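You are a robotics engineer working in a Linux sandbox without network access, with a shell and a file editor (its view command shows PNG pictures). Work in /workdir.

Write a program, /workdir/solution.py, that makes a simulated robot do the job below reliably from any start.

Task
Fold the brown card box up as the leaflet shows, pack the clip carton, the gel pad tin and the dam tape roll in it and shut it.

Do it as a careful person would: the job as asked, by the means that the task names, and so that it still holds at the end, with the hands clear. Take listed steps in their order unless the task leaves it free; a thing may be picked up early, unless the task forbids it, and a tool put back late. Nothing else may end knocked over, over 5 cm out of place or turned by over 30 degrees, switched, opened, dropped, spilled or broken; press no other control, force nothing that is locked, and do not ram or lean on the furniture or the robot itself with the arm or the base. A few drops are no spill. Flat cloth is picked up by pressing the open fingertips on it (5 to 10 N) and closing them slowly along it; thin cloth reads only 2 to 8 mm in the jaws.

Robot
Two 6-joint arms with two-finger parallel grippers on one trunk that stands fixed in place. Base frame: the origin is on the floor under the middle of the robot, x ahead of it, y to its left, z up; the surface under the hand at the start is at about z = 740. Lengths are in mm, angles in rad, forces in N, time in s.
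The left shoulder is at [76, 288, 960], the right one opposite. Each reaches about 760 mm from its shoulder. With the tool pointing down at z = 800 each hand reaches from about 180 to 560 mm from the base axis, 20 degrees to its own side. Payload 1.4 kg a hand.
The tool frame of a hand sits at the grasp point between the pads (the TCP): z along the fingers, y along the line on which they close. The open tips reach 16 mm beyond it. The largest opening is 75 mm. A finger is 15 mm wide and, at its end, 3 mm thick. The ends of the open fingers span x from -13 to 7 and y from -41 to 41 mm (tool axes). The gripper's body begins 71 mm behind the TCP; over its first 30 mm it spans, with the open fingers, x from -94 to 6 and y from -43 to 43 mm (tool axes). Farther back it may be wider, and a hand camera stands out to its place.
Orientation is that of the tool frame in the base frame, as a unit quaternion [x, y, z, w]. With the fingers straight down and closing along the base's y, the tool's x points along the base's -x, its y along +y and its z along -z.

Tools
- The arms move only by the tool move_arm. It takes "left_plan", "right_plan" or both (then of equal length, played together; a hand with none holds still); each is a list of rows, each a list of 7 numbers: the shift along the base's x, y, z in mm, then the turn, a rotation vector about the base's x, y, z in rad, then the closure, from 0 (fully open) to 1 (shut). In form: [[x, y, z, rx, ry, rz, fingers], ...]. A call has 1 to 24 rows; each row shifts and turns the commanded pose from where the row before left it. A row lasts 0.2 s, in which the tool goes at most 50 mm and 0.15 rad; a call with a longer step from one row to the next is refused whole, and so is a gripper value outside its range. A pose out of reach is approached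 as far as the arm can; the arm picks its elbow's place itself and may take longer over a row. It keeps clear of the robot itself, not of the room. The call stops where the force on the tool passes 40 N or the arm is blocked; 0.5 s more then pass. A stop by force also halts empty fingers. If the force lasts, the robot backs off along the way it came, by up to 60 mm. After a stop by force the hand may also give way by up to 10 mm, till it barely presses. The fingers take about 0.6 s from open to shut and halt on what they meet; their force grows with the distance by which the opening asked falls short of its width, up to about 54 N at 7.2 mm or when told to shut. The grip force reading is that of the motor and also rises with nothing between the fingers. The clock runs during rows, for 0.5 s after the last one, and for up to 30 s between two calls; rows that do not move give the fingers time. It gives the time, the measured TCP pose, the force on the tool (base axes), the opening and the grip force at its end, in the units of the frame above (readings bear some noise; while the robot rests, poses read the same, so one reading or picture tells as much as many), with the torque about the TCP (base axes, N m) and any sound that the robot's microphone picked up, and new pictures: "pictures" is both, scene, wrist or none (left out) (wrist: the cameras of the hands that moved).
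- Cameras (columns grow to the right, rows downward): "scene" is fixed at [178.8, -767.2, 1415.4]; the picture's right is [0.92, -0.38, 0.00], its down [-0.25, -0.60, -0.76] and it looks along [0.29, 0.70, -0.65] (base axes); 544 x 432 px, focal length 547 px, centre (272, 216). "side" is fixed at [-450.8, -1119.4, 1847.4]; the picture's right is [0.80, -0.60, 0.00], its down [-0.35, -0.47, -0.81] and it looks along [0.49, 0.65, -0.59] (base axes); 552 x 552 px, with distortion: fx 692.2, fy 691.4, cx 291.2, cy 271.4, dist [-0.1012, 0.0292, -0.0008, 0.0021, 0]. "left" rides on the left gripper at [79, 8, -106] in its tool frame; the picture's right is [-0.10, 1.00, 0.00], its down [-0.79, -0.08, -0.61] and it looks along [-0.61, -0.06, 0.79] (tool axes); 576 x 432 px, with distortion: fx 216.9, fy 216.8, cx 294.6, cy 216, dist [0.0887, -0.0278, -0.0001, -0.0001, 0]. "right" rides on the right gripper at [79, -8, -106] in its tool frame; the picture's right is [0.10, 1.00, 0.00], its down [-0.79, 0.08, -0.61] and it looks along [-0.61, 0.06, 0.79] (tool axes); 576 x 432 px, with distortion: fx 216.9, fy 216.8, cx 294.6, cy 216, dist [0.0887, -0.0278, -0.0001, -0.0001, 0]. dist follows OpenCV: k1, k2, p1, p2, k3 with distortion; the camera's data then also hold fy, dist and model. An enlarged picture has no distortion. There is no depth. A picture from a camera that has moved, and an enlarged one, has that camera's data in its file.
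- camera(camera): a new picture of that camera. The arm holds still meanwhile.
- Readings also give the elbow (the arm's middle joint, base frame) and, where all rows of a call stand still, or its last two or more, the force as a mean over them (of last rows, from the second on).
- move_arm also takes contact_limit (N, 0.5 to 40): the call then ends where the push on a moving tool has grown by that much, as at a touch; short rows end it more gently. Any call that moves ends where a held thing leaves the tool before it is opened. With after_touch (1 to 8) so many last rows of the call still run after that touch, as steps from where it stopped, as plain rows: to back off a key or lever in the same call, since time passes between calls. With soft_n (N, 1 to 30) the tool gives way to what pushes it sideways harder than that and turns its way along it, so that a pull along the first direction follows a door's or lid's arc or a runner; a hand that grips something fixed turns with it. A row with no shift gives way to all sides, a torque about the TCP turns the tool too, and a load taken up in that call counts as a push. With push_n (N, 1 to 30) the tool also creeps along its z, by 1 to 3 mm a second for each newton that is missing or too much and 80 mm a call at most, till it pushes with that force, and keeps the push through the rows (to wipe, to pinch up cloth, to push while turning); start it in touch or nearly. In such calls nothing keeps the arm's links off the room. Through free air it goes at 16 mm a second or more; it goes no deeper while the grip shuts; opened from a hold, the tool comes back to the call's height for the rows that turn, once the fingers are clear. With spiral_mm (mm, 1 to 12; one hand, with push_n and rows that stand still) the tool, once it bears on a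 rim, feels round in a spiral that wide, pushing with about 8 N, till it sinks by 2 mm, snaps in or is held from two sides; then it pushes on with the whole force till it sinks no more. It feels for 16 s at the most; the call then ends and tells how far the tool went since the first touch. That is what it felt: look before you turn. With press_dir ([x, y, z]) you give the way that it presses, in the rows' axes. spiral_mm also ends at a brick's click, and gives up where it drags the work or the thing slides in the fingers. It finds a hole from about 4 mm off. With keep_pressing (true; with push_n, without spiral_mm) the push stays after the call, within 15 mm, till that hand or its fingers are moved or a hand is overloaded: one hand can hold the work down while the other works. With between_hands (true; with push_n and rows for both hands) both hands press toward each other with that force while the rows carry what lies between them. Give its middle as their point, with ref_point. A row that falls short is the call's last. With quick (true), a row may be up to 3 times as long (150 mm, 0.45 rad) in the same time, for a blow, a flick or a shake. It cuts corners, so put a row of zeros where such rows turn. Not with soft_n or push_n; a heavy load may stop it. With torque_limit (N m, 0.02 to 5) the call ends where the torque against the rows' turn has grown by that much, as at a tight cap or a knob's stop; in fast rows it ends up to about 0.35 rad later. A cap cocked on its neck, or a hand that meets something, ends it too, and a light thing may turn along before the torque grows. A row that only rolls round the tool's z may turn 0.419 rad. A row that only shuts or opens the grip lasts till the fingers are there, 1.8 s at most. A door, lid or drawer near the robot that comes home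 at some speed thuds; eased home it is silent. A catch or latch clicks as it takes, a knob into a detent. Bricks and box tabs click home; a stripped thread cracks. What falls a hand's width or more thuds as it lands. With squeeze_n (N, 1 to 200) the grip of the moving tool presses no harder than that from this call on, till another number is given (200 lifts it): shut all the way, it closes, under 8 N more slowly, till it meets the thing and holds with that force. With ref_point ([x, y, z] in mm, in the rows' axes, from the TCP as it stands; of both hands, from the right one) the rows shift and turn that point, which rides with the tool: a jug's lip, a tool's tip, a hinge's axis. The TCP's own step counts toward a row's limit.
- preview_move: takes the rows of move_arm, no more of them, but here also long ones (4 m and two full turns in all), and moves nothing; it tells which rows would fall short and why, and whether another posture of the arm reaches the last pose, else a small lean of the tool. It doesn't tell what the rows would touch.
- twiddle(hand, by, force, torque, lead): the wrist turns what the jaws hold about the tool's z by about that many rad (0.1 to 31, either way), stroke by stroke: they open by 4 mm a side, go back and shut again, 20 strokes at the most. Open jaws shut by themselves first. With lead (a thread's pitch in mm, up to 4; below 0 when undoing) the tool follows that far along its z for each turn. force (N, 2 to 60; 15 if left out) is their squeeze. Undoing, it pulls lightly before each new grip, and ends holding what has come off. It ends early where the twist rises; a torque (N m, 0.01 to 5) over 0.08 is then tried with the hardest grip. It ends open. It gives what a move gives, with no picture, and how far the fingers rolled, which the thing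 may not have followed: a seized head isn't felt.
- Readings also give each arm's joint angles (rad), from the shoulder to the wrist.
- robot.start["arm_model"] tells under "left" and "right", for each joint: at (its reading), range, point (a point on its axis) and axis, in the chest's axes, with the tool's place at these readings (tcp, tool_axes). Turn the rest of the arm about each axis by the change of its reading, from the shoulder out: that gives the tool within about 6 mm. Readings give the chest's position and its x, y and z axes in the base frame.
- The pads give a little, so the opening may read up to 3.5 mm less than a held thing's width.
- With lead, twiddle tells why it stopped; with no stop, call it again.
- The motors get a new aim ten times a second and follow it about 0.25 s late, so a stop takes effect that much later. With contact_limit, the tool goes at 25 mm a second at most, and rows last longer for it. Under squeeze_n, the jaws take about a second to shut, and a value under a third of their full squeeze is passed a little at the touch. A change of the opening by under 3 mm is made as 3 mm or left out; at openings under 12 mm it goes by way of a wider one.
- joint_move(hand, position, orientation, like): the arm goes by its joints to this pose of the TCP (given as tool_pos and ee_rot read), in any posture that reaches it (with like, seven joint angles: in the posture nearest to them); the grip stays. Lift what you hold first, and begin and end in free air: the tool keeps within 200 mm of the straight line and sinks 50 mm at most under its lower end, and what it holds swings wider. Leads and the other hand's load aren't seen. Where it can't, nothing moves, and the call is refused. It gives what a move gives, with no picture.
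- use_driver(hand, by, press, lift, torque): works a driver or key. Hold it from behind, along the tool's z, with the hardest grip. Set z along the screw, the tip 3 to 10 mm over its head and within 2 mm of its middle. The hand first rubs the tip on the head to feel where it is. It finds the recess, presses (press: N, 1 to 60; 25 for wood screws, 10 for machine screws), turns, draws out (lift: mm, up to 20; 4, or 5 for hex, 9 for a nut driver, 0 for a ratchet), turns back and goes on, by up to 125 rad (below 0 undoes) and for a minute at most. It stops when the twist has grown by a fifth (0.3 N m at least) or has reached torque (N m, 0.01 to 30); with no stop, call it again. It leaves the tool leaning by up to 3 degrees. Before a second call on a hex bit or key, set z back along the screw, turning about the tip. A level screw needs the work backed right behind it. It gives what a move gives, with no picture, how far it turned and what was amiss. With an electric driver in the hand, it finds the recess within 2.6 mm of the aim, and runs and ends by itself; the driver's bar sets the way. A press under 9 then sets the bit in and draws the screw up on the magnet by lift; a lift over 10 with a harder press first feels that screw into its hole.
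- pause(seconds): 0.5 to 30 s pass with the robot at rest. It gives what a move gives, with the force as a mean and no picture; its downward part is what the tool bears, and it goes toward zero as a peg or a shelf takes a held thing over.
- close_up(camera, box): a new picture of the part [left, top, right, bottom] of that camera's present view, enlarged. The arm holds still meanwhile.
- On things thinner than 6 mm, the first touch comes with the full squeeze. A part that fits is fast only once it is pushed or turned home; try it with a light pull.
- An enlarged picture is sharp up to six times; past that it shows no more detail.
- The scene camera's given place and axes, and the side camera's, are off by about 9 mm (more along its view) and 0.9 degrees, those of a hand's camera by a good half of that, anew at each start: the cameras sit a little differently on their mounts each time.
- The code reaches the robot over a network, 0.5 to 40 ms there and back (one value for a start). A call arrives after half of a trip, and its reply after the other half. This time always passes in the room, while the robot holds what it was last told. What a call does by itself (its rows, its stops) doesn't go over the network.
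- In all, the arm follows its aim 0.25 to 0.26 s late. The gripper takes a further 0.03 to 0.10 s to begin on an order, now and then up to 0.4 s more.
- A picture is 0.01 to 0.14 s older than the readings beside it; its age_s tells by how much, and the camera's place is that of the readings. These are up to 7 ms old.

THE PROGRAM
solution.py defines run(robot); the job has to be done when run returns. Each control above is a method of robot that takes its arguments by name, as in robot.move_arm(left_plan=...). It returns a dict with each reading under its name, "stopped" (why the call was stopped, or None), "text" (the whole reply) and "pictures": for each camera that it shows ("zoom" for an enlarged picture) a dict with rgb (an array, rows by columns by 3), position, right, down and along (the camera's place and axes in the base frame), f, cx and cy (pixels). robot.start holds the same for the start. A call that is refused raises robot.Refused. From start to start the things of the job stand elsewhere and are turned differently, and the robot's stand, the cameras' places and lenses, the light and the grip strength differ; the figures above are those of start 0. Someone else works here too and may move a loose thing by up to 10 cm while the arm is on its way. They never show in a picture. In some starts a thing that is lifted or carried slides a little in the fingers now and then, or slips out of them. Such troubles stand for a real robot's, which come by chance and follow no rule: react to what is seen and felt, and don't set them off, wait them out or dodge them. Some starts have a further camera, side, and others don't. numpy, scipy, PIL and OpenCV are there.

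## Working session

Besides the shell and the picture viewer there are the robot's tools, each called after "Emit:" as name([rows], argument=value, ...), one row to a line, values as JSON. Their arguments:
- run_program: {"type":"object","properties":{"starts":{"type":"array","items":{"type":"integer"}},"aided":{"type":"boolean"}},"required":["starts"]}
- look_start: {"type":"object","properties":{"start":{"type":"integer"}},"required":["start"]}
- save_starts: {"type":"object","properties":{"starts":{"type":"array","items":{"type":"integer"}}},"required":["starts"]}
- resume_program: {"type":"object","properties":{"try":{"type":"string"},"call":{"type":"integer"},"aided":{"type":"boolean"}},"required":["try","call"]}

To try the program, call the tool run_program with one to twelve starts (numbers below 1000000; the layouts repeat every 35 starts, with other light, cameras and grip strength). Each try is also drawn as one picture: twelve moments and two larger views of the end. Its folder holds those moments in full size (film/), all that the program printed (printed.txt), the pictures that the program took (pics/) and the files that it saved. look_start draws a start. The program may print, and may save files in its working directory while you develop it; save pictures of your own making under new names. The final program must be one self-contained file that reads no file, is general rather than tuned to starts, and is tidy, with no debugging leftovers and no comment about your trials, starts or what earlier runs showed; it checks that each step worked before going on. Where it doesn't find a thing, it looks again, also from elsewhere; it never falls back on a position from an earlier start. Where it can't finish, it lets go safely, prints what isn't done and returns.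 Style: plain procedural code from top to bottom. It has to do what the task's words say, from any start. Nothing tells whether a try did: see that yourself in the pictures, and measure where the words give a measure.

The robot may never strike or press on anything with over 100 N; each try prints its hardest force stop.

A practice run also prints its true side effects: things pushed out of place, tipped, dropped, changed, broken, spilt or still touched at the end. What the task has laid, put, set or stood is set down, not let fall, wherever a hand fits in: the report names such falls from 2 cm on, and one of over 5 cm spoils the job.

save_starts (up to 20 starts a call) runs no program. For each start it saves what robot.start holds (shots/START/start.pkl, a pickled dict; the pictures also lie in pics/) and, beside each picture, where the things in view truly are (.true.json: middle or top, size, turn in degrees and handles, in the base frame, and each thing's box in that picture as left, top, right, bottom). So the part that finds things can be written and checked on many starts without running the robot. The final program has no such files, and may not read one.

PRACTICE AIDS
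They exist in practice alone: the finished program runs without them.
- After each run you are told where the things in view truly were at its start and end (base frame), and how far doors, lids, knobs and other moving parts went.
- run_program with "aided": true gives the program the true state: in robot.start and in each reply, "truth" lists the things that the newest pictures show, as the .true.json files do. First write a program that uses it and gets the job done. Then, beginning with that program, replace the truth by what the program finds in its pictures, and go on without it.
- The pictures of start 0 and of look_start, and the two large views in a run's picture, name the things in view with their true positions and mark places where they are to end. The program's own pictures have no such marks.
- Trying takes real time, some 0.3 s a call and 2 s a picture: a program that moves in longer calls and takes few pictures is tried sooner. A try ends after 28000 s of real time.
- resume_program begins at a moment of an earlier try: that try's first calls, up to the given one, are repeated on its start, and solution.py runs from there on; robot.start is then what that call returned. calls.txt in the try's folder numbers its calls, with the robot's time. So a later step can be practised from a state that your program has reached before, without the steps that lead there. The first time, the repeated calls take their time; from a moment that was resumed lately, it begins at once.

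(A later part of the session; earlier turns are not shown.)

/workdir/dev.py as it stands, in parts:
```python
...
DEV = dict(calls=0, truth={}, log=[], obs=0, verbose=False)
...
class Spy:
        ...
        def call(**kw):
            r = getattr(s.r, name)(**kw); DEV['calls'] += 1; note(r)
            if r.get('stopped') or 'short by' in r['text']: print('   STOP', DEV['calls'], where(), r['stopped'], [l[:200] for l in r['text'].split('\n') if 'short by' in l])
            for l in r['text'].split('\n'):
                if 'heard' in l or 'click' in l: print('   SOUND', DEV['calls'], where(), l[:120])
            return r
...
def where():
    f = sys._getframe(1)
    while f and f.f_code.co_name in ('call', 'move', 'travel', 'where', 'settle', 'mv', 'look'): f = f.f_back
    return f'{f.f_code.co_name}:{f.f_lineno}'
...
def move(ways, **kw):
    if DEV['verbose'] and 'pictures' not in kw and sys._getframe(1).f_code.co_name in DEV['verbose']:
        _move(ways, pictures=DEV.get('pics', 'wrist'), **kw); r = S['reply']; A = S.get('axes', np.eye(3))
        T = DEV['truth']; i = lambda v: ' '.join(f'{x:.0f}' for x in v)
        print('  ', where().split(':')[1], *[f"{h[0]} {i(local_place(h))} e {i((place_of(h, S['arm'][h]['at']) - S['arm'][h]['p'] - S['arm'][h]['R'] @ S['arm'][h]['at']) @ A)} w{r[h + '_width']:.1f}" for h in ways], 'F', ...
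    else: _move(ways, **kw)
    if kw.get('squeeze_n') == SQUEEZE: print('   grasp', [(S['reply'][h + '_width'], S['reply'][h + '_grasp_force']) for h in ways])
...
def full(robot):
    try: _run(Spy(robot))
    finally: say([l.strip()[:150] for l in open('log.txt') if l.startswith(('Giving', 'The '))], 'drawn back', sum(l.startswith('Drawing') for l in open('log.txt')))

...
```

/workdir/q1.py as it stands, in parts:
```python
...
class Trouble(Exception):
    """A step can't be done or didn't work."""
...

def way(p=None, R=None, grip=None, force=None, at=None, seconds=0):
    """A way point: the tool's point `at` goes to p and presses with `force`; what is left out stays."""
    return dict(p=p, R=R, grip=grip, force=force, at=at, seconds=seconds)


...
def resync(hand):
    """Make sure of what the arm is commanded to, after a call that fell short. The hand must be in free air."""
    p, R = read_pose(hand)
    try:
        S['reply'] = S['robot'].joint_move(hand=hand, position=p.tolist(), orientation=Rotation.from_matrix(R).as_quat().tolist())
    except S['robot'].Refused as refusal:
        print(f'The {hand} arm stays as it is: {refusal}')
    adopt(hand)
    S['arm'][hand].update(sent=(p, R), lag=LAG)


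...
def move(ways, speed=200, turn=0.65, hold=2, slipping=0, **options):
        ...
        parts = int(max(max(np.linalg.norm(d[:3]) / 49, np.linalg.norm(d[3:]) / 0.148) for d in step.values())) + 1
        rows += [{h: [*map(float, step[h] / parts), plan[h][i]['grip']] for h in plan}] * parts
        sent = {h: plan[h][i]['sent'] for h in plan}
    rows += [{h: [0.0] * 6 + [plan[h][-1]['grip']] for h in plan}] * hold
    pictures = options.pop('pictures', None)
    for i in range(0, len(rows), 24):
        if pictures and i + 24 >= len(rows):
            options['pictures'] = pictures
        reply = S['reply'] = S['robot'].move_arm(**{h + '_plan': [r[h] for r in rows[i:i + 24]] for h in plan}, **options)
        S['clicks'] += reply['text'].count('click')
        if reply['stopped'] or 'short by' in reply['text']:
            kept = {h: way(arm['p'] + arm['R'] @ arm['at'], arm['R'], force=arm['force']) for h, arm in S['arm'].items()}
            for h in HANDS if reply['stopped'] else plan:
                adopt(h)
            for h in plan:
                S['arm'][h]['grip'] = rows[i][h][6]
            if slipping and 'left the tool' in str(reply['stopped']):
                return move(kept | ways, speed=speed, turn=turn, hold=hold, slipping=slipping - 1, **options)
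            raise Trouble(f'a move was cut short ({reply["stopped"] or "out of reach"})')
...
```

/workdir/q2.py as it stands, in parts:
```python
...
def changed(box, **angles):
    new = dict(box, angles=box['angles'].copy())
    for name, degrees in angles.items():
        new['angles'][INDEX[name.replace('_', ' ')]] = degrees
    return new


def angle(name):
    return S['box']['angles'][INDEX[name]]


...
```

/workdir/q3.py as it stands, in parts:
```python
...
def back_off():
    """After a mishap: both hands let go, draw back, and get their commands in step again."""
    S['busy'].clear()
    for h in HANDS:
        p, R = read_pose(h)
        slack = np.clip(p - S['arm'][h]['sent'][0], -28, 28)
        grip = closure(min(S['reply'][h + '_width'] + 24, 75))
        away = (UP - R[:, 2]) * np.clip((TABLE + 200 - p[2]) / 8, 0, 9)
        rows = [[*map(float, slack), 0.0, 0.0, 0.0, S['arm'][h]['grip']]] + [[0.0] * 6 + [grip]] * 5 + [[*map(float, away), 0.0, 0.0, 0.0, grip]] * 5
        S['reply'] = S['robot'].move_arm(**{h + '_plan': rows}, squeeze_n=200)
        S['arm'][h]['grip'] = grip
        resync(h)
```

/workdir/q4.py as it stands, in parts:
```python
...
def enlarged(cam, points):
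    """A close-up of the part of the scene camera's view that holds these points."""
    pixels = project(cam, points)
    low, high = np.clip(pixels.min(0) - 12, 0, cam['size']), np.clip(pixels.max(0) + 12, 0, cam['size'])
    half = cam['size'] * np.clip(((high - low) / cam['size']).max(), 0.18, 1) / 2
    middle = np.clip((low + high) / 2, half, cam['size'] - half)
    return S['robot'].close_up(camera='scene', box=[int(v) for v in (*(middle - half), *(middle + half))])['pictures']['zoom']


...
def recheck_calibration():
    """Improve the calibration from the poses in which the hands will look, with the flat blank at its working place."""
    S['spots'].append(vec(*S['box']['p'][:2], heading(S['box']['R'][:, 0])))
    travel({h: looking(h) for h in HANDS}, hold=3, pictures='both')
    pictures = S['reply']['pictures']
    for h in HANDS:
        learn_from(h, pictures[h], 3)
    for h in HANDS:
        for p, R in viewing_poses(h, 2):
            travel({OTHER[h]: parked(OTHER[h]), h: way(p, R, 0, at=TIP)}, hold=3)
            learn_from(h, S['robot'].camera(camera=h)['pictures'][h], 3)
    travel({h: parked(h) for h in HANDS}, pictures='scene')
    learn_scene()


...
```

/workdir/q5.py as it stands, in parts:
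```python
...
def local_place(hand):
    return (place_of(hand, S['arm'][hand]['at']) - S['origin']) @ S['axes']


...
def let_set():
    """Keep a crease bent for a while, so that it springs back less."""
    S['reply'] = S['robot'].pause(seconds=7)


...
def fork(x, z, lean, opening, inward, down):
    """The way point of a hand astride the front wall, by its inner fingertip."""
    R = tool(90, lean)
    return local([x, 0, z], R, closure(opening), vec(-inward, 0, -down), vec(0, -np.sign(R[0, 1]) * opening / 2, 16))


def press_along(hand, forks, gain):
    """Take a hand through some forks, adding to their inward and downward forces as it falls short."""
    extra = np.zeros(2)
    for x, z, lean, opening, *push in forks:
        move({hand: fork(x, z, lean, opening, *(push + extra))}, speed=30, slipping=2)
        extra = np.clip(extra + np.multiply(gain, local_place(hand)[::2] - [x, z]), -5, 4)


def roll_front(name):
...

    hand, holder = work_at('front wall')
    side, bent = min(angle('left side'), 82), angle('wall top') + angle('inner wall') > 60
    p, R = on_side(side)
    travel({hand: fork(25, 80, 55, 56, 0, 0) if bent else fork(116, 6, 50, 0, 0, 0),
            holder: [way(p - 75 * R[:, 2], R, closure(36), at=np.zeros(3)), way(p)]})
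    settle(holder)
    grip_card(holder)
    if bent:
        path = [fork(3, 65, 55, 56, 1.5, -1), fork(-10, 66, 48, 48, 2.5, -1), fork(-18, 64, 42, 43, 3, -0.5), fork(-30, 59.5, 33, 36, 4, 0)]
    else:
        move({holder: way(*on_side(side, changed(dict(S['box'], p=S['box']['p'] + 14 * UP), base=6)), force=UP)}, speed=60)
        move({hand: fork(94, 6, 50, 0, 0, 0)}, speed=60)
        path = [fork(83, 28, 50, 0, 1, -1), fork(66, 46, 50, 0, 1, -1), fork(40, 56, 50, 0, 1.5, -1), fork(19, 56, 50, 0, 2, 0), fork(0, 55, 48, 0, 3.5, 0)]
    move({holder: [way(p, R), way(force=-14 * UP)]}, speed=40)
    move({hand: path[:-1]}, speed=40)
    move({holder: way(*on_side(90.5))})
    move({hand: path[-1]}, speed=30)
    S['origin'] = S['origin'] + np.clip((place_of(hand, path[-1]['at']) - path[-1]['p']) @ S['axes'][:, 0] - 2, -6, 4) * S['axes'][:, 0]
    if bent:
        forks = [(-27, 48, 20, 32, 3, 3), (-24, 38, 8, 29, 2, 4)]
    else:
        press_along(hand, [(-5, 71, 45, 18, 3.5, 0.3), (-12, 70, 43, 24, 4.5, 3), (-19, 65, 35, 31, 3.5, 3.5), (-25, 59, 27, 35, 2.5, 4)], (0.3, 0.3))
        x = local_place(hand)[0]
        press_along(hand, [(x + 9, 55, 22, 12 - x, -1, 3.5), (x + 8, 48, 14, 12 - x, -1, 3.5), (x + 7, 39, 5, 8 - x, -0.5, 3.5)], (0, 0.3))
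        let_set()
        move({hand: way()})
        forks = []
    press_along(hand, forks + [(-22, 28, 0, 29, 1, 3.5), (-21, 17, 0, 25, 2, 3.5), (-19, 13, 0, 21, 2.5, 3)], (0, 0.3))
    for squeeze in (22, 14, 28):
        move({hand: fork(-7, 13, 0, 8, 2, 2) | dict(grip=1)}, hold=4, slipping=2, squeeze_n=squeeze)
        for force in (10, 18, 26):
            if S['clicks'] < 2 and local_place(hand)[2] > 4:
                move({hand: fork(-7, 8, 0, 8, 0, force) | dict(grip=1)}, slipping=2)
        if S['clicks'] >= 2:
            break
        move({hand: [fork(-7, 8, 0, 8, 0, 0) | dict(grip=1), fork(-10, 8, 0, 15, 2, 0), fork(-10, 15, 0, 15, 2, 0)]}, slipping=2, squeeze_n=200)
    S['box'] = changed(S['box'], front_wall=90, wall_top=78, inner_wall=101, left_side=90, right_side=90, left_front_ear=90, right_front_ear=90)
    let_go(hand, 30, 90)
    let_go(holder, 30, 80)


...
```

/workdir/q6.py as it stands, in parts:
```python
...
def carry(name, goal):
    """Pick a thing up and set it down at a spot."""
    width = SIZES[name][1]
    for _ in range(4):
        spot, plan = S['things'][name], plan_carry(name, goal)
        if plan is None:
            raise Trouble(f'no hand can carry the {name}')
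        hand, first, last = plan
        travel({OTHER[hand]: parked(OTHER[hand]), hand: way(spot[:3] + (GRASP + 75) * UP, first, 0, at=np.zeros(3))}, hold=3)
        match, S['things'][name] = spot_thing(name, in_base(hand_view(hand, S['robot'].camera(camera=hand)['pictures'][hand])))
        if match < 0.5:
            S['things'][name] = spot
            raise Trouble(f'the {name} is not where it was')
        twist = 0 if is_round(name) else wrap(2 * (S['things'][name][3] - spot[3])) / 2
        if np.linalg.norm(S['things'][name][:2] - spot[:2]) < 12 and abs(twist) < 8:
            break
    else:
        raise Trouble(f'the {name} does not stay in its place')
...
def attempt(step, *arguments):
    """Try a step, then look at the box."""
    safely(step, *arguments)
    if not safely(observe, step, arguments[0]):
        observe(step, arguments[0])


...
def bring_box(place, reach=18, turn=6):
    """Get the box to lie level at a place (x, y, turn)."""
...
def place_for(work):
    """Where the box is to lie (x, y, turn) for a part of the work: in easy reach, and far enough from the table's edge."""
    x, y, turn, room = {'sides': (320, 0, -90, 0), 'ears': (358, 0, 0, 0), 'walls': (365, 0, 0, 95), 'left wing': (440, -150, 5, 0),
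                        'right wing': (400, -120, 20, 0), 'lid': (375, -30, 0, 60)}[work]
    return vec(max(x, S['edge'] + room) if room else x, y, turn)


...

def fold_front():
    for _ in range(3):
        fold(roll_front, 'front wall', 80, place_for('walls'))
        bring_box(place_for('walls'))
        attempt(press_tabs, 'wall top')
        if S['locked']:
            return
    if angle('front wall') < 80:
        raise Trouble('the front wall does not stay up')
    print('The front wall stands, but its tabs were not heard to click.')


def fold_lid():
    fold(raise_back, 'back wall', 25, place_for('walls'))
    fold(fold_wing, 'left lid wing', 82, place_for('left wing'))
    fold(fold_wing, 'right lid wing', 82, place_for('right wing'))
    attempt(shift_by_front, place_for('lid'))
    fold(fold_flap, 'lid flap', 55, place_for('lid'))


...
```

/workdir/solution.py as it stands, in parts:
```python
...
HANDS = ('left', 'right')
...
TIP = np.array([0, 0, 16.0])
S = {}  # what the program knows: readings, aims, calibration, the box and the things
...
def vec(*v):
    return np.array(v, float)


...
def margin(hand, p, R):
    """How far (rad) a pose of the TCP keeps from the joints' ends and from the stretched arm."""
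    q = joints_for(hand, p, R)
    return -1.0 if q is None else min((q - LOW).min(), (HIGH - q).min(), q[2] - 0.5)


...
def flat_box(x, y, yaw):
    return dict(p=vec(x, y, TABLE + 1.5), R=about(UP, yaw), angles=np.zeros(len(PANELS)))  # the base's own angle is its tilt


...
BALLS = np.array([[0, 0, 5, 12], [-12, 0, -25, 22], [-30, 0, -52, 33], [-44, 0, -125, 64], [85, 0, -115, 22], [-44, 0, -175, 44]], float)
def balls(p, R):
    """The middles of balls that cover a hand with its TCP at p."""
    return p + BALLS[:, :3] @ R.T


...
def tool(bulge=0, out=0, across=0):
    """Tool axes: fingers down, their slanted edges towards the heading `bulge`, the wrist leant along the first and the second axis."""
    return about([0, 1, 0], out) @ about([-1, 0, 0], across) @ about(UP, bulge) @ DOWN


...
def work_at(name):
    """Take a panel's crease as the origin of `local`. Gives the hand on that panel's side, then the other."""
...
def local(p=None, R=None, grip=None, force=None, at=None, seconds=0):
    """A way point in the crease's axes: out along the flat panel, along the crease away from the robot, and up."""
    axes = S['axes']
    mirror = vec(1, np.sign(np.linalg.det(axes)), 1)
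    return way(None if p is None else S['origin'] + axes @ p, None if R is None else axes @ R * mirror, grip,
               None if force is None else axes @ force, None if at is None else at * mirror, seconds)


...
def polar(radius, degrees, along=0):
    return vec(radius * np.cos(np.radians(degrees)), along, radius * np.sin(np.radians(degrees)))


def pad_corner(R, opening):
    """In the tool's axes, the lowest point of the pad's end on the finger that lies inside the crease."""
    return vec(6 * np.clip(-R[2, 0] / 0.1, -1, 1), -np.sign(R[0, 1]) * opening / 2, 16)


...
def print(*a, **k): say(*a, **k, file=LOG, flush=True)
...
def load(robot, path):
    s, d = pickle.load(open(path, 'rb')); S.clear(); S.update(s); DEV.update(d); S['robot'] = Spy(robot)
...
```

Emit:
resume_program(try="082_start6", call=237, aided=true)

```text
start 6: the program ran to its end; ended at 755 s after 42 calls; force stops 1, the hardest at 40 N; side effects: none; picture: runs/084_start6/film.png
truly, at the start (base frame, mm): brown card box middle [500.0, -35.0, 741.0], turned -135.0 degrees; clip carton middle [419.0, -306.0, 750.0], turned 60.0 degrees; brown card box inside top [501.0, -36.0, 743.0], turned -135.0 degrees; gel pad tin middle [429.0, -201.0, 749.0], turned -110.0 degrees; dam tape roll middle [456.0, 244.0, 749.0], turned -59.0 degrees; brown card box right side middle [421.0, -113.0, 741.0], turned to -0.0 degrees (shut 90.0, open 0.0); brown card box right back ear middle [487.0, -180.0, 741.0], turned to 0.0 degrees (shut 90.0, open 0.0); brown card box right front ear middle [354.0, -46.0, 741.0], turned to -0.0 degrees (shut 90.0, open 0.0); brown card box inner wall middle [395.0, 71.0, 741.0], turned to 0.0 degrees (shut 90.0, open 0.0); brown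 card box wall top middle [414.0, 51.0, 741.0], turned to -0.0 degrees (shut 90.0, open 0.0); brown card box right lid wing middle [559.0, -237.0, 741.0], turned to 0.0 degrees (shut 90.0, open 0.0); brown card box front wall middle [434.0, 31.0, 741.0], turned to -0.0 degrees (shut 90.0, open 0.0); brown card box back wall middle [566.0, -102.0, 741.0], turned to -0.0 degrees (shut 90.0, open 0.0); brown card box left front ear middle [512.0, 110.0, 741.0], turned to -0.0 degrees (shut 90.0, open 0.0); brown card box lid middle [628.0, -165.0, 741.0], turned to -0.0 degrees (shut 90.0, open 0.0); brown card box left side middle [579.0, 43.0, 741.0], turned to -0.0 degrees (shut 90.0, open 0.0)
truly, at the end (base frame, mm): brown card box middle [361.0, 8.0, 742.0], turned -1.0 degrees; clip carton middle [431.0, -406.0, 750.0], turned 60.0 degrees; brown card box inside top [361.0, 9.0, 743.0], turned -1.0 degrees; gel pad tin middle [366.0, -489.0, 749.0], turned -110.0 degrees; dam tape roll middle [435.0, 350.0, 749.0], turned -57.0 degrees; brown card box lid flap middle [366.0, 274.0, 742.0], turned to 0.3 degrees (shut 90.0, open 0.0); brown card box lid middle [364.0, 190.0, 742.0], turned to -0.0 degrees (shut 90.0, open 0.0); brown card box left lid wing middle [264.0, 195.0, 742.0], turned to 0.5 degrees (shut 90.0, open 0.0); brown card box wall top middle [360.0, -58.0, 791.0], turned to 77.9 degrees (shut 90.0, open 0.0); brown card box front wall middle [360.0, -62.0, 766.0], turned to 89.5 degrees (shut 90.0, open 0.0); brown card box left front ear middle [302.0, -57.0, 767.0], turned to 89.6 degrees (shut 90.0, open 0.0); brown card box inner wall middle [360.0, -55.0, 768.0], turned to 101.1 degrees (shut 90.0, open 0.0); brown card box right front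 ear middle [418.0, -59.0, 767.0], turned to 89.6 degrees (shut 90.0, open 0.0); brown card box right lid wing middle [465.0, 191.0, 742.0], turned to 0.6 degrees (shut 90.0, open 0.0); brown card box back wall middle [363.0, 101.0, 742.0], turned to 0.0 degrees (shut 90.0, open 0.0); brown card box left back ear middle [302.0, 74.0, 767.0], turned to 90.7 degrees (shut 90.0, open 0.0)
truly, parts that move: brown card box right side turns from 90 (shut) to 0 (open) degrees: -0 at the start, -0 to 141.3 on the way, 88.6 at the end; brown card box right back ear turns from 90 (shut) to 0 (open) degrees: 0 at the start, -14.1 to 153.1 on the way, 90.3 at the end; brown card box right front ear turns from 90 (shut) to 0 (open) degrees: -0 at the start, -14.1 to 153.9 on the way, 89.6 at the end; brown card box inner wall turns from 90 (shut) to 0 (open) degrees: 0 at the start, 0 to 101.1 on the way, 101.1 at the end; brown card box wall top turns from 90 (shut) to 0 (open) degrees: -0 at the start, -0.4 to 96.3 on the way, 77.9 at the end; brown card box right lid wing turns from 90 (shut) to 0 (open) degrees: 0 at the start, 0 to 0.7 on the way, 0.6 at the end; brown card box front wall turns from 90 (shut) to 0 (open) degrees: -0 at the start, -1.7 to 91 on the way, 89.5 at the end; brown card box back wall turns from 90 (shut) to 0 (open) degrees: -0 at the start, -0.6 to 2.1 on the way, 0 at the end
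```

```bash
cd /workdir; for d in runs/083* runs/084*; do echo "== $d"; cut -c1-200 $d/log.txt | tail -40; done
```

```text
== runs/083_start7
loaded (np.float64(0.2999999999999545), '/workdir/runs/082_start7/ck_239.pkl')
> 239 roll_front front wall t 693
   1243 l -97 -89 46 e -1 2 1 w2.0 F 0 0 1 | 368 -2 761 -1 6 bw=2 lbe=91 lfe=91 ls=79 rbe=91 rfe=92 rs=85
   1244 r 94 -1 3 e 0 -1 -3 w0.0 F 0 0 0 | 
   1246 l -95 -87 25 e -2 3 -1 w2.0 F 0 0 -14 | 370 -1 742 0 0 bw=0 fw=7 iw=3 ls=82 wt=3
   1247 r 20 -1 57 e 1 -1 1 w0.0 F -2 -0 0 | fw=72
   1248 l -95 -82 25 e -2 4 -1 w2.0 F 0 0 -14 | ls=90
   1249 r 0 5 58 e 0 5 3 w0.0 F -3 -0 0 | fw=91
   1220 r -5 5 73 e -0 5 2 w18.0 F -3 -0 -0 | 371 2 741 1 0 iw=7 lfe=96 rfe=94 wt=10
   1220 r -13 3 72 e -1 3 2 w23.8 F -4 -0 -4 | iw=12 lfe=99 rfe=96 wt=22
   1220 r -21 4 66 e -2 4 1 w30.6 F -3 0 -5 | lfe=101 wt=42
   1220 r -27 4 57 e -2 4 -2 w33.7 F -1 0 -6 | rfe=98 wt=65
   1220 r -23 4 58 e -5 4 3 w37.1 F 1 0 -4 | fw=87 iw=10 lfe=91 rfe=93 wt=68
   1220 r -21 4 49 e -2 4 1 w37.1 F 1 0 -5 | fw=83 rfe=90 rs=89 wt=92
   1220 r -22 4 47 e -2 4 8 w34.0 F 0 0 -5 | iw=11 wt=94
   1258 r -22 4 46 e -2 4 7 w34.0 F 0 0 -5 | 
   1220 r -23 4 45 e -1 4 17 w27.9 F -1 -0 -4 | iw=17
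   1220 r -24 3 13 e -3 3 -4 w25.5 F -2 -0 -8 | fw=90 iw=58 wt=98
   1220 r -22 3 12 e -3 3 -1 w23.5 F -2 0 -6 | iw=61 wt=96
   1262 r -13 5 14 e -6 5 1 w21.8 F -2 -0 -2 | fw=89 iw=67 lfe=90 wt=94
   1265 r -11 5 12 e -4 5 4 w21.8 F 0 0 -10 | 
   1265 r -11 5 12 e -4 5 4 w21.4 F 0 0 -18 | 
   1265 r -9 2 8 e -2 2 0 w21.4 F 0 0 -26 | iw=69
   SOUND 268 roll_front:1268 heard: click, click
   1268 r -13 5 12 e -3 5 -3 w14.6 F -2 -0 0 | iw=97 wt=82
   1262 r -8 5 11 e -1 5 -2 w9.2 F -2 -0 -2 | 
   grasp [(9.2, 11.7)]
  seen #20 0.87 380 2 0.7 fw=89 wt=82 iw=98 rs=90 ls=90 | err 1.8 0.2 -0.1 
  T 275  [371.0, 1.0, 742.0] 1.0 0 
== runs/084_start6
loaded (np.float64(0.599999999999909), '/workdir/runs/082_start6/ck_237.pkl')
> 237 roll_front front wall t 676
   1243 l -94 -88 47 e 2 2 3 w2.0 F 0 0 1 | 357 -1 760 -2 6 bw=2 lbe=91 lfe=91 ls=79 rbe=91 rfe=91 rs=84
   1244 r 94 -1 3 e 0 -1 -3 w0.0 F 0 0 0 | 
   1246 l -93 -90 25 e 0 0 -0 w2.0 F 0 0 -14 | 359 2 742 -1 0 bw=0 fw=6 iw=2 ls=82 wt=3
   1247 r 21 -2 55 e 2 -2 -1 w0.0 F -2 0 0 | fw=70
   1248 l -94 -84 26 e -1 2 -0 w2.0 F 0 0 -14 | ls=90
   1249 r -1 3 58 e -1 3 3 w0.0 F -4 0 0 | fw=91
   1220 r -6 3 74 e -1 3 3 w17.3 F -4 0 -0 | 360 5 741 0 0 iw=8 lfe=96 rfe=94 wt=10
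   1220 r -11 3 71 e 1 3 1 w24.5 F -4 -0 -4 | iw=12 lfe=100 rfe=96 wt=18
   1220 r -21 3 65 e -2 3 -0 w31.5 F -3 0 -5 | lfe=102 wt=42
   1220 r -25 3 57 e -0 3 -2 w35.5 F -2 0 -5 | rfe=98 wt=62
   1220 r -22 4 59 e -5 4 4 w35.9 F 1 0 -4 | fw=87 iw=10 lfe=91 rfe=93 wt=64
   1220 r -20 4 49 e -3 4 1 w35.7 F 1 -0 -5 | fw=82 rfe=89 rs=88 wt=89
   1220 r -19 4 47 e -1 4 8 w32.8 F 0 -0 -5 | wt=94
   1258 r -20 4 46 e -2 4 7 w32.8 F 0 -0 -5 | 
   1220 r -21 3 45 e 1 3 17 w29.6 F -1 0 -4 | iw=14
   1220 r -25 3 39 e -4 3 22 w25.7 F -2 0 -8 | fw=91 iw=32 lfe=99 ls=92 rfe=92 wt=86
   1220 r -21 3 17 e -2 3 4 w21.8 F -2 -0 -7 | iw=62 lfe=91 rfe=90 wt=96
   1262 r -12 4 18 e -5 4 5 w20.2 F -2 0 -2 | fw=89 iw=65
   1265 r -11 5 16 e -4 5 8 w20.2 F 0 0 -10 | wt=94
   1265 r -11 5 16 e -4 5 8 w20.1 F 0 0 -18 | 
   1265 r -8 2 11 e -1 2 3 w20.1 F 0 0 -26 | 
   1268 r -15 4 18 e -5 4 3 w17.7 F -2 0 0 | iw=81 wt=83
   1262 r -12 4 17 e -5 4 4 w17.7 F -2 0 -2 | 
   grasp [(17.7, 16.0)]
   1265 r -10 5 16 e -3 5 8 w17.7 F 0 0 -10 | 
   1265 r -10 4 16 e -3 4 8 w17.7 F 0 0 -18 | 
   STOP 271 roll_front:1265 stopped in row 4 (right hand): the force on the tool passed its limit at 40 N (the readings are from after the stop); the commanded pose is now the measured one []
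Drawing back: a move was cut short (stopped in row 4 (right hand): the force on the tool passed its limit at 40 N (the readings are from after the stop); the commanded pose is now the measured one)
  seen #20 0.80 361 7 -0.8 fw=88 wt=82 iw=98 rs=88 ls=86 | err 1.1 -0.4 0.1 
  T 279  [361.0, 8.0, 742.0] -1.0 0 iw=101.1 lfe=89.6 ls=88.6 wt=77.9
```

```bash
cd /workdir; sed -n 240,266p runs/082_start7/calls.txt | cut -c1-220; ls runs/082_start7 | head -80 | tr '\n' ' '; ls runs/082_start7/film
```

```text
240 699.1 s move_arm
241 701.2 s move_arm
242 702.3 s move_arm
243 703.5 s move_arm
244 704.6 s move_arm
245 705.8 s move_arm
246 707.5 s move_arm
247 708.8 s move_arm
248 710.1 s move_arm
249 712.3 s move_arm
250 716.3 s move_arm
251 717.6 s move_arm
252 719.4 s move_arm
253 720.7 s move_arm
254 721.8 s move_arm
255 723.2 s move_arm
256 724.5 s move_arm
257 726.0 s move_arm
258 727.4 s move_arm
259 728.7 s move_arm
260 730.3 s move_arm
261 731.6 s move_arm
262 732.7 s move_arm
263 735.1 s move_arm
264 738.4 s move_arm
265 741.4 s move_arm
266 746.8 s move_arm
calls.txt ck_104.pkl ck_122.pkl ck_135.pkl ck_153.pkl ck_160.pkl ck_175.pkl ck_194.pkl ck_212.pkl ck_22.pkl ck_231.pkl ck_239.pkl ck_271.pkl ck_279.pkl ck_308.pkl ck_327.pkl ck_37.pkl ck_55.pkl ck_69.pkl ck_92.pkl film film.png log.txt obs_001.pkl obs_002.pkl obs_003.pkl obs_004.pkl obs_005.pkl obs_006.pkl obs_007.pkl obs_008.pkl obs_009.pkl obs_010.pkl obs_011.pkl obs_012.pkl obs_013.pkl obs_014.pkl obs_015.pkl obs_016.pkl obs_017.pkl obs_018.pkl obs_019.pkl obs_020.pkl obs_021.pkl obs_022.pkl obs_023.pkl obs_024.pkl obs_025.pkl pics printed.txt solution.py 00_0s.png
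01_33s.png
02_78s.png
03_127s.png
04_183s.png
05_240s.png
06_327s.png
07_455s.png
08_636s.png
09_747s.png
10_838s.png
11_940s.png
```

```bash
cd /workdir; sed -n 240,266p runs/083_start7/calls.txt | cut -c1-220; grep -n "" runs/082_start7/log.txt | sed -n 34,42p | cut -c1-200;  grep -n "" runs/082_start5/log.txt | sed -n 32,40p | cut -c1-200
```

```text
240 698.6 s move_arm
241 700.7 s move_arm
242 701.8 s move_arm
243 703.0 s move_arm
244 704.1 s move_arm
245 705.6 s move_arm
246 707.0 s move_arm
247 708.4 s move_arm
248 710.5 s move_arm
249 714.5 s move_arm
250 715.9 s move_arm
251 717.6 s move_arm
252 719.0 s move_arm
253 720.1 s move_arm
254 721.5 s move_arm
255 722.8 s move_arm
256 724.2 s move_arm
257 725.5 s move_arm
258 727.0 s move_arm
259 734.5 s pause
260 735.6 s move_arm
261 737.0 s move_arm
262 738.4 s move_arm
263 739.5 s move_arm
264 741.1 s move_arm
265 742.4 s move_arm
266 743.8 s move_arm
34:  seen #16 0.84 358 3 -0.4 rbe=90 | err 1.2 -0.2 -0.1 
35:> 194 fold_ear left front ear t 564
36:  seen #17 0.82 358 4 -0.5 lfe=91 | err 1.5 0.5 -0.2 
37:> 212 fold_ear right front ear t 616
38:  seen #18 0.85 358 3 -0.6 rfe=92 | err 1.2 0.2 -0.3 
39:> 231 shift_by_side [379.   0.   0.] t 670
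40:  seen #19 0.83 376 -1 -0.6  | err 0.2 0.6 -0.2 
41:> 239 roll_front front wall t 693
42:  seen #20 0.21 377 4 2.5 fw=73 wt=15 iw=45 rs=90 ls=90 | err -2.0 -40.6 -0.2 fw:73(52) wt:15(8) iw:45(1) rs:90(83) ls:90(84)
32:> 196 fold_ear left front ear t 558
33:  seen #16 0.82 359 0 -0.9 lfe=90 | err 0.9 -0.8 0.0 
34:> 212 fold_ear right front ear t 607
35:  seen #17 0.84 361 -0 -0.8 rfe=91 | err 1.1 -0.3 0.1 
36:> 231 shift_by_side [379.   0.   0.] t 662
37:  seen #18 0.85 375 -0 -0.0  | err 0.0 0.3 0.1 
38:> 239 roll_front front wall t 686
39:  seen #19 0.79 380 10 3.4 fw=50 iw=16 | err 1.7 -0.7 0.2 wt:-0(9) iw:16(1)
40:> 266 roll_front front wall t 741
```

```bash
cd /workdir; ls runs/083_start7/pics | tail -50 | grep png | tr '\n' ' '; echo; ls runs/082_start7/pics | grep png | sed -n 60,90p | tr '\n' ' '; cat sheet.py; cat runs/082_start7/printed.txt | tail -5
```

```text
296_left.png 297_right.png 298_left.png 299_right.png 300_right.png 301_right.png 302_right.png 303_right.png 304_right.png 305_right.png 306_right.png 309_right.png 310_right.png 311_right.png 312_right.png 313_right.png 314_right.png 315_right.png 316_right.png 317_right.png 318_right.png 322_left.png 322_right.png 323_zoom.png 324_scene.png 
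151_right.png 152_zoom.png 166_left.png 166_right.png 167_zoom.png 186_left.png 186_right.png 187_zoom.png 194_left.png 194_right.png 195_zoom.png 211_left.png 211_right.png 212_zoom.png 231_left.png 231_right.png 232_zoom.png 251_left.png 251_right.png 252_zoom.png 271_left.png 271_right.png 273_zoom.png 280_left.png 280_right.png 281_zoom.png 311_left.png 311_right.png 312_zoom.png 313_left.png 313_right.png import sys,glob,cv2,numpy as np,os
def last():
    return sorted(glob.glob('/workdir/runs/*'),key=os.path.getmtime)[-1]
a=sys.argv[1:]
d=last() if not a or a[0]=='-' else glob.glob(f'/workdir/runs/{a[0]}_*')[0]
fs=[f for f in sorted(glob.glob(d+'/pics/*.png')) if not os.path.basename(f).startswith('000')]
sel=a[1] if len(a)>1 else ':'
fs=eval('fs['+sel+']') if ':' in sel else [fs[int(i)] for i in sel.split(',')]
cols=int(a[2]) if len(a)>2 else 3; sc=float(a[3]) if len(a)>3 else 1
ims=[]
for f in fs:
    im=cv2.imread(f); im=cv2.resize(im,(int(544*sc),int(432*sc)),interpolation=cv2.INTER_AREA); im=(255*(im/255.)**0.8).astype(np.uint8)
    cv2.putText(im,os.path.basename(f)[:-4],(3,14),0,.5,(0,0,255),1); ims.append(im)
while len(ims)%cols: ims.append(np.zeros_like(ims[0]))
cv2.imwrite('/workdir/pics/s.png',np.vstack([np.hstack(ims[i:i+cols]) for i in range(0,len(ims),cols)]))
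print(d,len(fs))
['Giving up, as the front wall is not folded. Not done: rolling the front wall, folding the back wall, the wings and the flap, packing, shutting the lid'] drawn back 1
```

View /workdir/runs/082_start7/film/09_747s.png

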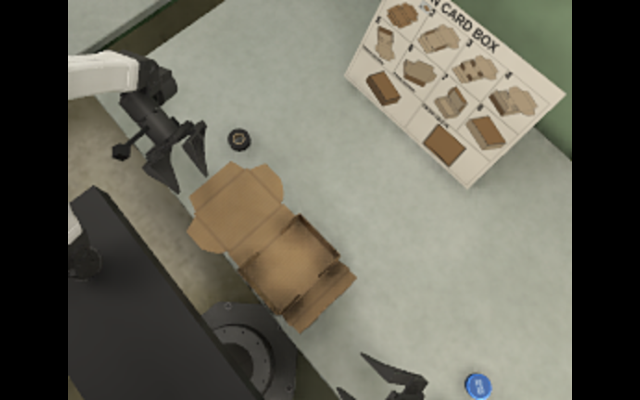

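```bash
cd /workdir; nproc; grep -n "STOP" runs/082_start0/log.txt | head -2 | cut -c1-330; cat > t20.py <<'EOF'
import solution as s, numpy as np, pickle
from solution import *
st,d=pickle.load(open('runs/082_start6/ck_237.pkl','rb')); S.update(st)
S['cal']={h:np.zeros(17) for h in HANDS}
def info(h,w):
    p=w['p']-w['R']@w['at']; b=balls(p,w['R']); return f"m{margin(h,p,w['R']):.2f} b{(b[:,0]-BALLS[:,3]).min():.0f}"
for x,y,yaw in ((311,-8,-87),(320,0,-90),(335,0,-90),(347,0,-90),(360,0,-90)):
    S['box']=flat_box(x,y,yaw)
    for name in ('left side',):
        hand,holder=work_at(name); R=tool(90,4,-18); spot=vec(-7.5,25,1.5)
        out=[info(hand,local(spot,R,at=pad_corner(R,62.5))), info(hand,local(spot,tool(90,-38,-18),at=pad_corner(R,45)))]
        out+=['push']+[info(hand,local(polar(35,dg-7,25),tool(90,np.interp(dg,[50,160],[50,15])),at=TIP)) for dg in (17,90,150)]
        out+=['hold',info(holder,local(vec(-112,25,0),tool(0,-40),at=TIP))]
        print(x,y,yaw,hand,*out)
EOF
python t20.py
```

```text
2
22:   STOP 105 pry_up:1149 None ["left hand out of reach, approached as far as the arm can: row 6 (row 6: the arm would meet the robot's body; short by 19.0 mm and 0.07 rad)"]
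24:   STOP 106 back_off:710 None ["left hand out of reach, approached as far as the arm can: row 7 (row 7: the arm would meet the robot's body; short by 16.0 mm and 0.0 rad)"]
311 -8 -87 left m0.83 b192 m0.41 b197 push m0.68 b217 m0.86 b220 m1.10 b224 hold m0.86 b276
320 0 -90 left m0.86 b207 m0.47 b207 push m0.66 b238 m0.91 b238 m1.08 b238 hold m0.88 b281
335 0 -90 left m0.92 b222 m0.46 b222 push m0.66 b253 m0.91 b253 m1.04 b253 hold m0.94 b296
347 0 -90 left m0.97 b234 m0.45 b234 push m0.66 b265 m0.90 b265 m1.01 b265 hold m0.95 b308
360 0 -90 left m1.02 b247 m0.44 b247 push m0.66 b278 m0.90 b278 m0.98 b278 hold m0.94 b321
```

```bash
cd /workdir; sed -n 1,40p runs/082_start0/log.txt | cut -c1-170; python - <<'EOF'
import pickle,numpy as np,glob
np.set_printoptions(precision=2,suppress=True)
for f in sorted(glob.glob('/workdir/runs/082_start0/ck_1*.pkl')):
    st,d=pickle.load(open(f,'rb')); r=st['reply']; print(f[-10:], r['left_tool_pos'], r['left_joint angles'], r.get('left_elbow'))
print(st['cal'])
EOF
```

```text
off [5.8 0.2 0. ] 0.06 scene [ 9.7 -0.8 -7.2] [0.4 0.1 0.2] views 12
edge 180 box [array([ 498.4, -164.8,   -3.1])]
  found #1 +0 carton [295.   77.5 740.  175. ] err -1 2 0; tin [ 475.  -420.5  740.     0. ] err 1 0 0; roll [354.5 253.5 740.    0. ] err 1 0 0
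> 20 set_aside clip carton t 90
  hover #2 0.97 carton [297.  75. 740.  -5.] err 1 -0 0
   grasp [(44.4, 11.3)]
  found #3 +0 carton [402.  351.5 740.    0. ] err 1 2 0; tin [ 475.  -420.5  740.     0. ] err 1 0 0; roll [353.5 255.  740.    0. ] err -0 2 0
> 33 set_aside dam tape roll t 126
  hover #4 0.94 roll [355.  251.5 740.    0. ] err 1 -2 0
   grasp [(50.0, 11.3)]
  found #5 +0 carton [403. 352. 740.   1.] err 2 3 1; tin [ 475.  -420.5  740.     0. ] err 1 0 0; roll [295. 354. 740.   0.] err -1 3 0
  seen #6 0.66 498 -165 -3.2  | err -0.2 0.2 -0.0 
> 49 slide_blank [320.   0. -90.] t 167
  seen #7 0.09 313 2 -89.6  | err -50.9 118.2 -45.6 
  seen #8 0.75 363 -115 -44.0  | err -0.2 0.9 -0.1 
> 63 slide_blank [320.   0. -90.] t 204
  seen #9 0.68 320 -17 -82.6  | err -0.7 1.6 0.1 
> 74 slide_blank [320.   0. -90.] t 230
  seen #10 0.66 316 -7 -87.1  | err -0.9 2.3 -0.1 
off [3.7 1.  0. ] -0.11 scene [ 3.4  1.  -4.3] [ 0.2  0.  -0. ] views 18
> 99 pry_up left side t 295
   STOP 105 pry_up:1149 None ["left hand out of reach, approached as far as the arm can: row 6 (row 6: the arm would meet the robot's body; short by 19.0 mm and 0.07 rad)
Drawing back: a move was cut short (out of reach)
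   STOP 106 back_off:710 None ["left hand out of reach, approached as far as the arm can: row 7 (row 7: the arm would meet the robot's body; short by 16.0 mm and 0.0 rad)
  seen #11 0.71 315 -7 -87.2  | err 0.4 1.5 -0.2 
> 111 pry_up left side t 316
   STOP 117 pry_up:1149 None ["left hand out of reach, approached as far as the arm can: row 6 (row 6: the arm would meet the robot's body; short by 11.0 mm and 0.035 rad
Drawing back: a move was cut short (out of reach)
   STOP 118 back_off:710 None ["left hand out of reach, approached as far as the arm can: row 7 (row 7: the arm would meet the robot's body; short by 17.0 mm and 0.0 rad)
  seen #12 0.68 316 -7 -87.2  | err 0.8 2.1 0.3 
> 123 pry_up left side t 340
   STOP 129 pry_up:1149 None ["left hand out of reach, approached as far as the arm can: row 6 (row 6: the arm would meet the robot's body; short by 11.0 mm and 0.035 rad
Drawing back: a move was cut short (out of reach)
   STOP 130 back_off:710 None ["left hand out of reach, approached as far as the arm can: row 7 (row 7: the arm would meet the robot's body; short by 17.0 mm and 0.0 rad)
  seen #13 0.68 315 -8 -87.2  | err 0.3 2.3 0.2 
> 135 pry_up left side t 364
   STOP 141 pry_up:1149 None ["left hand out of reach, approached as far as the arm can: row 6 (row 6: the arm would meet the robot's body; short by 16.0 mm and 0.052 rad
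Drawing back: a move was cut short (out of reach)
   STOP 142 back_off:710 None ["left hand out of reach, approached as far as the arm can: row 7 (row 7: the arm would meet the robot's body; short by 18.0 mm and 0.0 rad)
  seen #14 0.68 315 -8 -87.2  | err 0.6 2.2 0.2 
ck_111.pkl [322.5, 253.2, 907.4] [-0.419, 0.456, 0.0, 2.1, 1.061, 0.637, 0.641] [185.0, 355.0, 1197.1]
ck_123.pkl [321.5, 255.3, 908.2] [-0.426, 0.454, 0.0, 2.098, 1.072, 0.644, 0.632] [184.0, 356.1, 1197.1]
ck_135.pkl [321.5, 256.0, 907.7] [-0.428, 0.457, 0.0, 2.094, 1.073, 0.646, 0.63] [184.1, 355.7, 1196.9]
{'left': array([ 0.  ,  0.01, -0.  , -0.01, -0.  , -0.01,  2.55,  0.49,  0.13,
        0.  , -0.  ,  1.85, -0.12, -3.08,  0.01,  0.  ,  0.  ]), 'right': array([ 0.  , -0.  ,  0.  , -0.04,  0.  ,  0.02, -2.55, -0.49,  0.47,
       -0.  ,  0.  ,  5.39, -2.94, -7.29,  0.01, -0.  , -0.01])}
```

View /workdir/start0/pics/000_side.png

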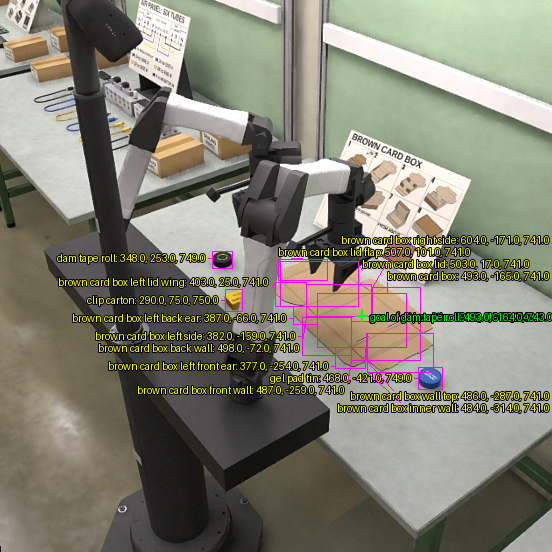

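```bash
cd /workdir; python - <<'EOF'
s=open('q5.py').read()
old=s[s.index("    if bent:\n        forks = [(-27, 48"):s.index("    S['box'] = changed(S['box'], front_wall=90, wall_top=78")]
new='''    if bent:
        press_along(hand, [(-27, 48, 20, 32, 3, 3), (-24, 38, 8, 29, 2, 4)], (0, 0.3))
    else:
        press_along(hand, [(-5, 71, 45, 18, 3.5, 0.3), (-12, 70, 43, 24, 4.5, 3), (-19, 65, 35, 31, 3.5, 3.5), (-25, 59, 27, 35, 2.5, 4)], (0.3, 0.3))
        x = local_place(hand)[0]
        press_along(hand, [(x + 9, 55, 22, 12 - x, -1, 3.5), (x + 8, 48, 14, 12 - x, -1, 3.5), (x + 7, 39, 5, 8 - x, -0.5, 3.5)], (0, 0.3))
        let_set()
    press_along(hand, [(-22, 28, 0, 29, 1, 3.5), (-21, 17, 0, 25, 2, 3.5), (-19, 13, 0, 21, 2.5, 3)], (0, 0.3))
    move({hand: fork(-7, 13, 0, 0, 2, 2) | dict(at=fork(-7, 13, 0, 8, 2, 2)['at'])}, hold=7, slipping=2)
    for squeeze in (14, 24):
        if S['clicks'] < 2:
            move({hand: [fork(-9.5, local_place(hand)[2], 0, 12.5, 2, 0), fork(-9.5, 16, 0, 12.5, 2, 0)]}, slipping=2, squeeze_n=200)
            move({hand: fork(-7, 16, 0, 8, 2, 2) | dict(grip=1)}, hold=4, slipping=2, squeeze_n=squeeze)
        for force in (10, 17, 23):
            if S['clicks'] < 2 and local_place(hand)[2] > 5:
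                move({hand: fork(-7, 10, 0, 8, 0, force) | dict(grip=1)}, slipping=2)
'''
new=new.replace("fork(-7, 13, 0, 0, 2, 2) | dict(at=fork(-7, 13, 0, 8, 2, 2)['at'])","fork(-7, 13, 0, 8, 2, 2) | dict(grip=1)")
s=s.replace(old,new)
s=s.replace("    S['reply'] = S['robot'].pause(seconds=7)","    act('pause', seconds=7)")
open('q5.py','w').write(s)

s=open('q1.py').read()
s=s.replace('''def way(p=None''','''def call(tool, **arguments):
    """Use one of the robot's tools, counting the clicks that are heard."""
    reply = getattr(S['robot'], tool)(**arguments)
    S['clicks'] += reply['text'].count('click')
    return reply


def act(tool, **arguments):
    """Use a tool that gives the arms' readings, and keep them."""
    S['reply'] = call(tool, **arguments)
    return S['reply']


def way(p=None''',1)
s=s.replace("S['reply'] = S['robot'].joint_move(hand=hand,","act('joint_move', hand=hand,")
s=s.replace("""        reply = S['reply'] = S['robot'].move_arm(**{h + '_plan': [r[h] for r in rows[i:i + 24]] for h in plan}, **options)
        S['clicks'] += reply['text'].count('click')
""","""        reply = act('move_arm', **{h + '_plan': [r[h] for r in rows[i:i + 24]] for h in plan}, **options)
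""")
open('q1.py','w').write(s)
s=open('q3.py').read()
s=s.replace("S['reply'] = S['robot'].move_arm(**{h + '_plan': rows}, squeeze_n=200)","act('move_arm', **{h + '_plan': rows}, squeeze_n=200)")
open('q3.py','w').write(s)
s=open('q4.py').read()
s=s.replace("S['robot'].close_up(camera='scene',","call('close_up', camera='scene',").replace("S['robot'].camera(camera=h)","call('camera', camera=h)")
open('q4.py','w').write(s)
s=open('q6.py').read()
s=s.replace("S['robot'].camera(camera=hand)","call('camera', camera=hand)").replace("'sides': (320, 0, -90, 0)","'sides': (338, 0, -90, 0)")
old=s[s.index("def fold_front():"):s.index("def fold_lid():")]
new='''def fold_front():
    for _ in range(5):
        bring_box(place_for('walls'))
        attempt(roll_front, 'front wall')
        if angle('front wall') > 80:
            bring_box(place_for('walls'))
            attempt(press_tabs, 'wall top')
        if S['locked']:
            return
    if angle('front wall') < 80:
        raise Trouble('the front wall does not stay up')
    print('The front wall stands, but its tabs were not heard to click.')


'''
s=s.replace(old,new)
open('q6.py','w').write(s)
d=open('dev.py').read()
d=d.replace("in ('call', 'move',","in ('call', 'act', 'move',").replace("DEV.get('pics', 'wrist')","DEV.get('pics', 'wrist')")
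open('dev.py','w').write(d)
EOF
grep -n "S\['robot'\]" q*.py
cat > x.py <<'EOF'
def run(robot):
    DEV['verbose']=['press_along','roll_front']
    full(robot)
EOF
./b.sh
```

```text
q1.py:161:    reply = getattr(S['robot'], tool)(**arguments)
q1.py:190:    except S['robot'].Refused as refusal:
q6.py:155:    except (Trouble, S['robot'].Refused) as trouble:
```

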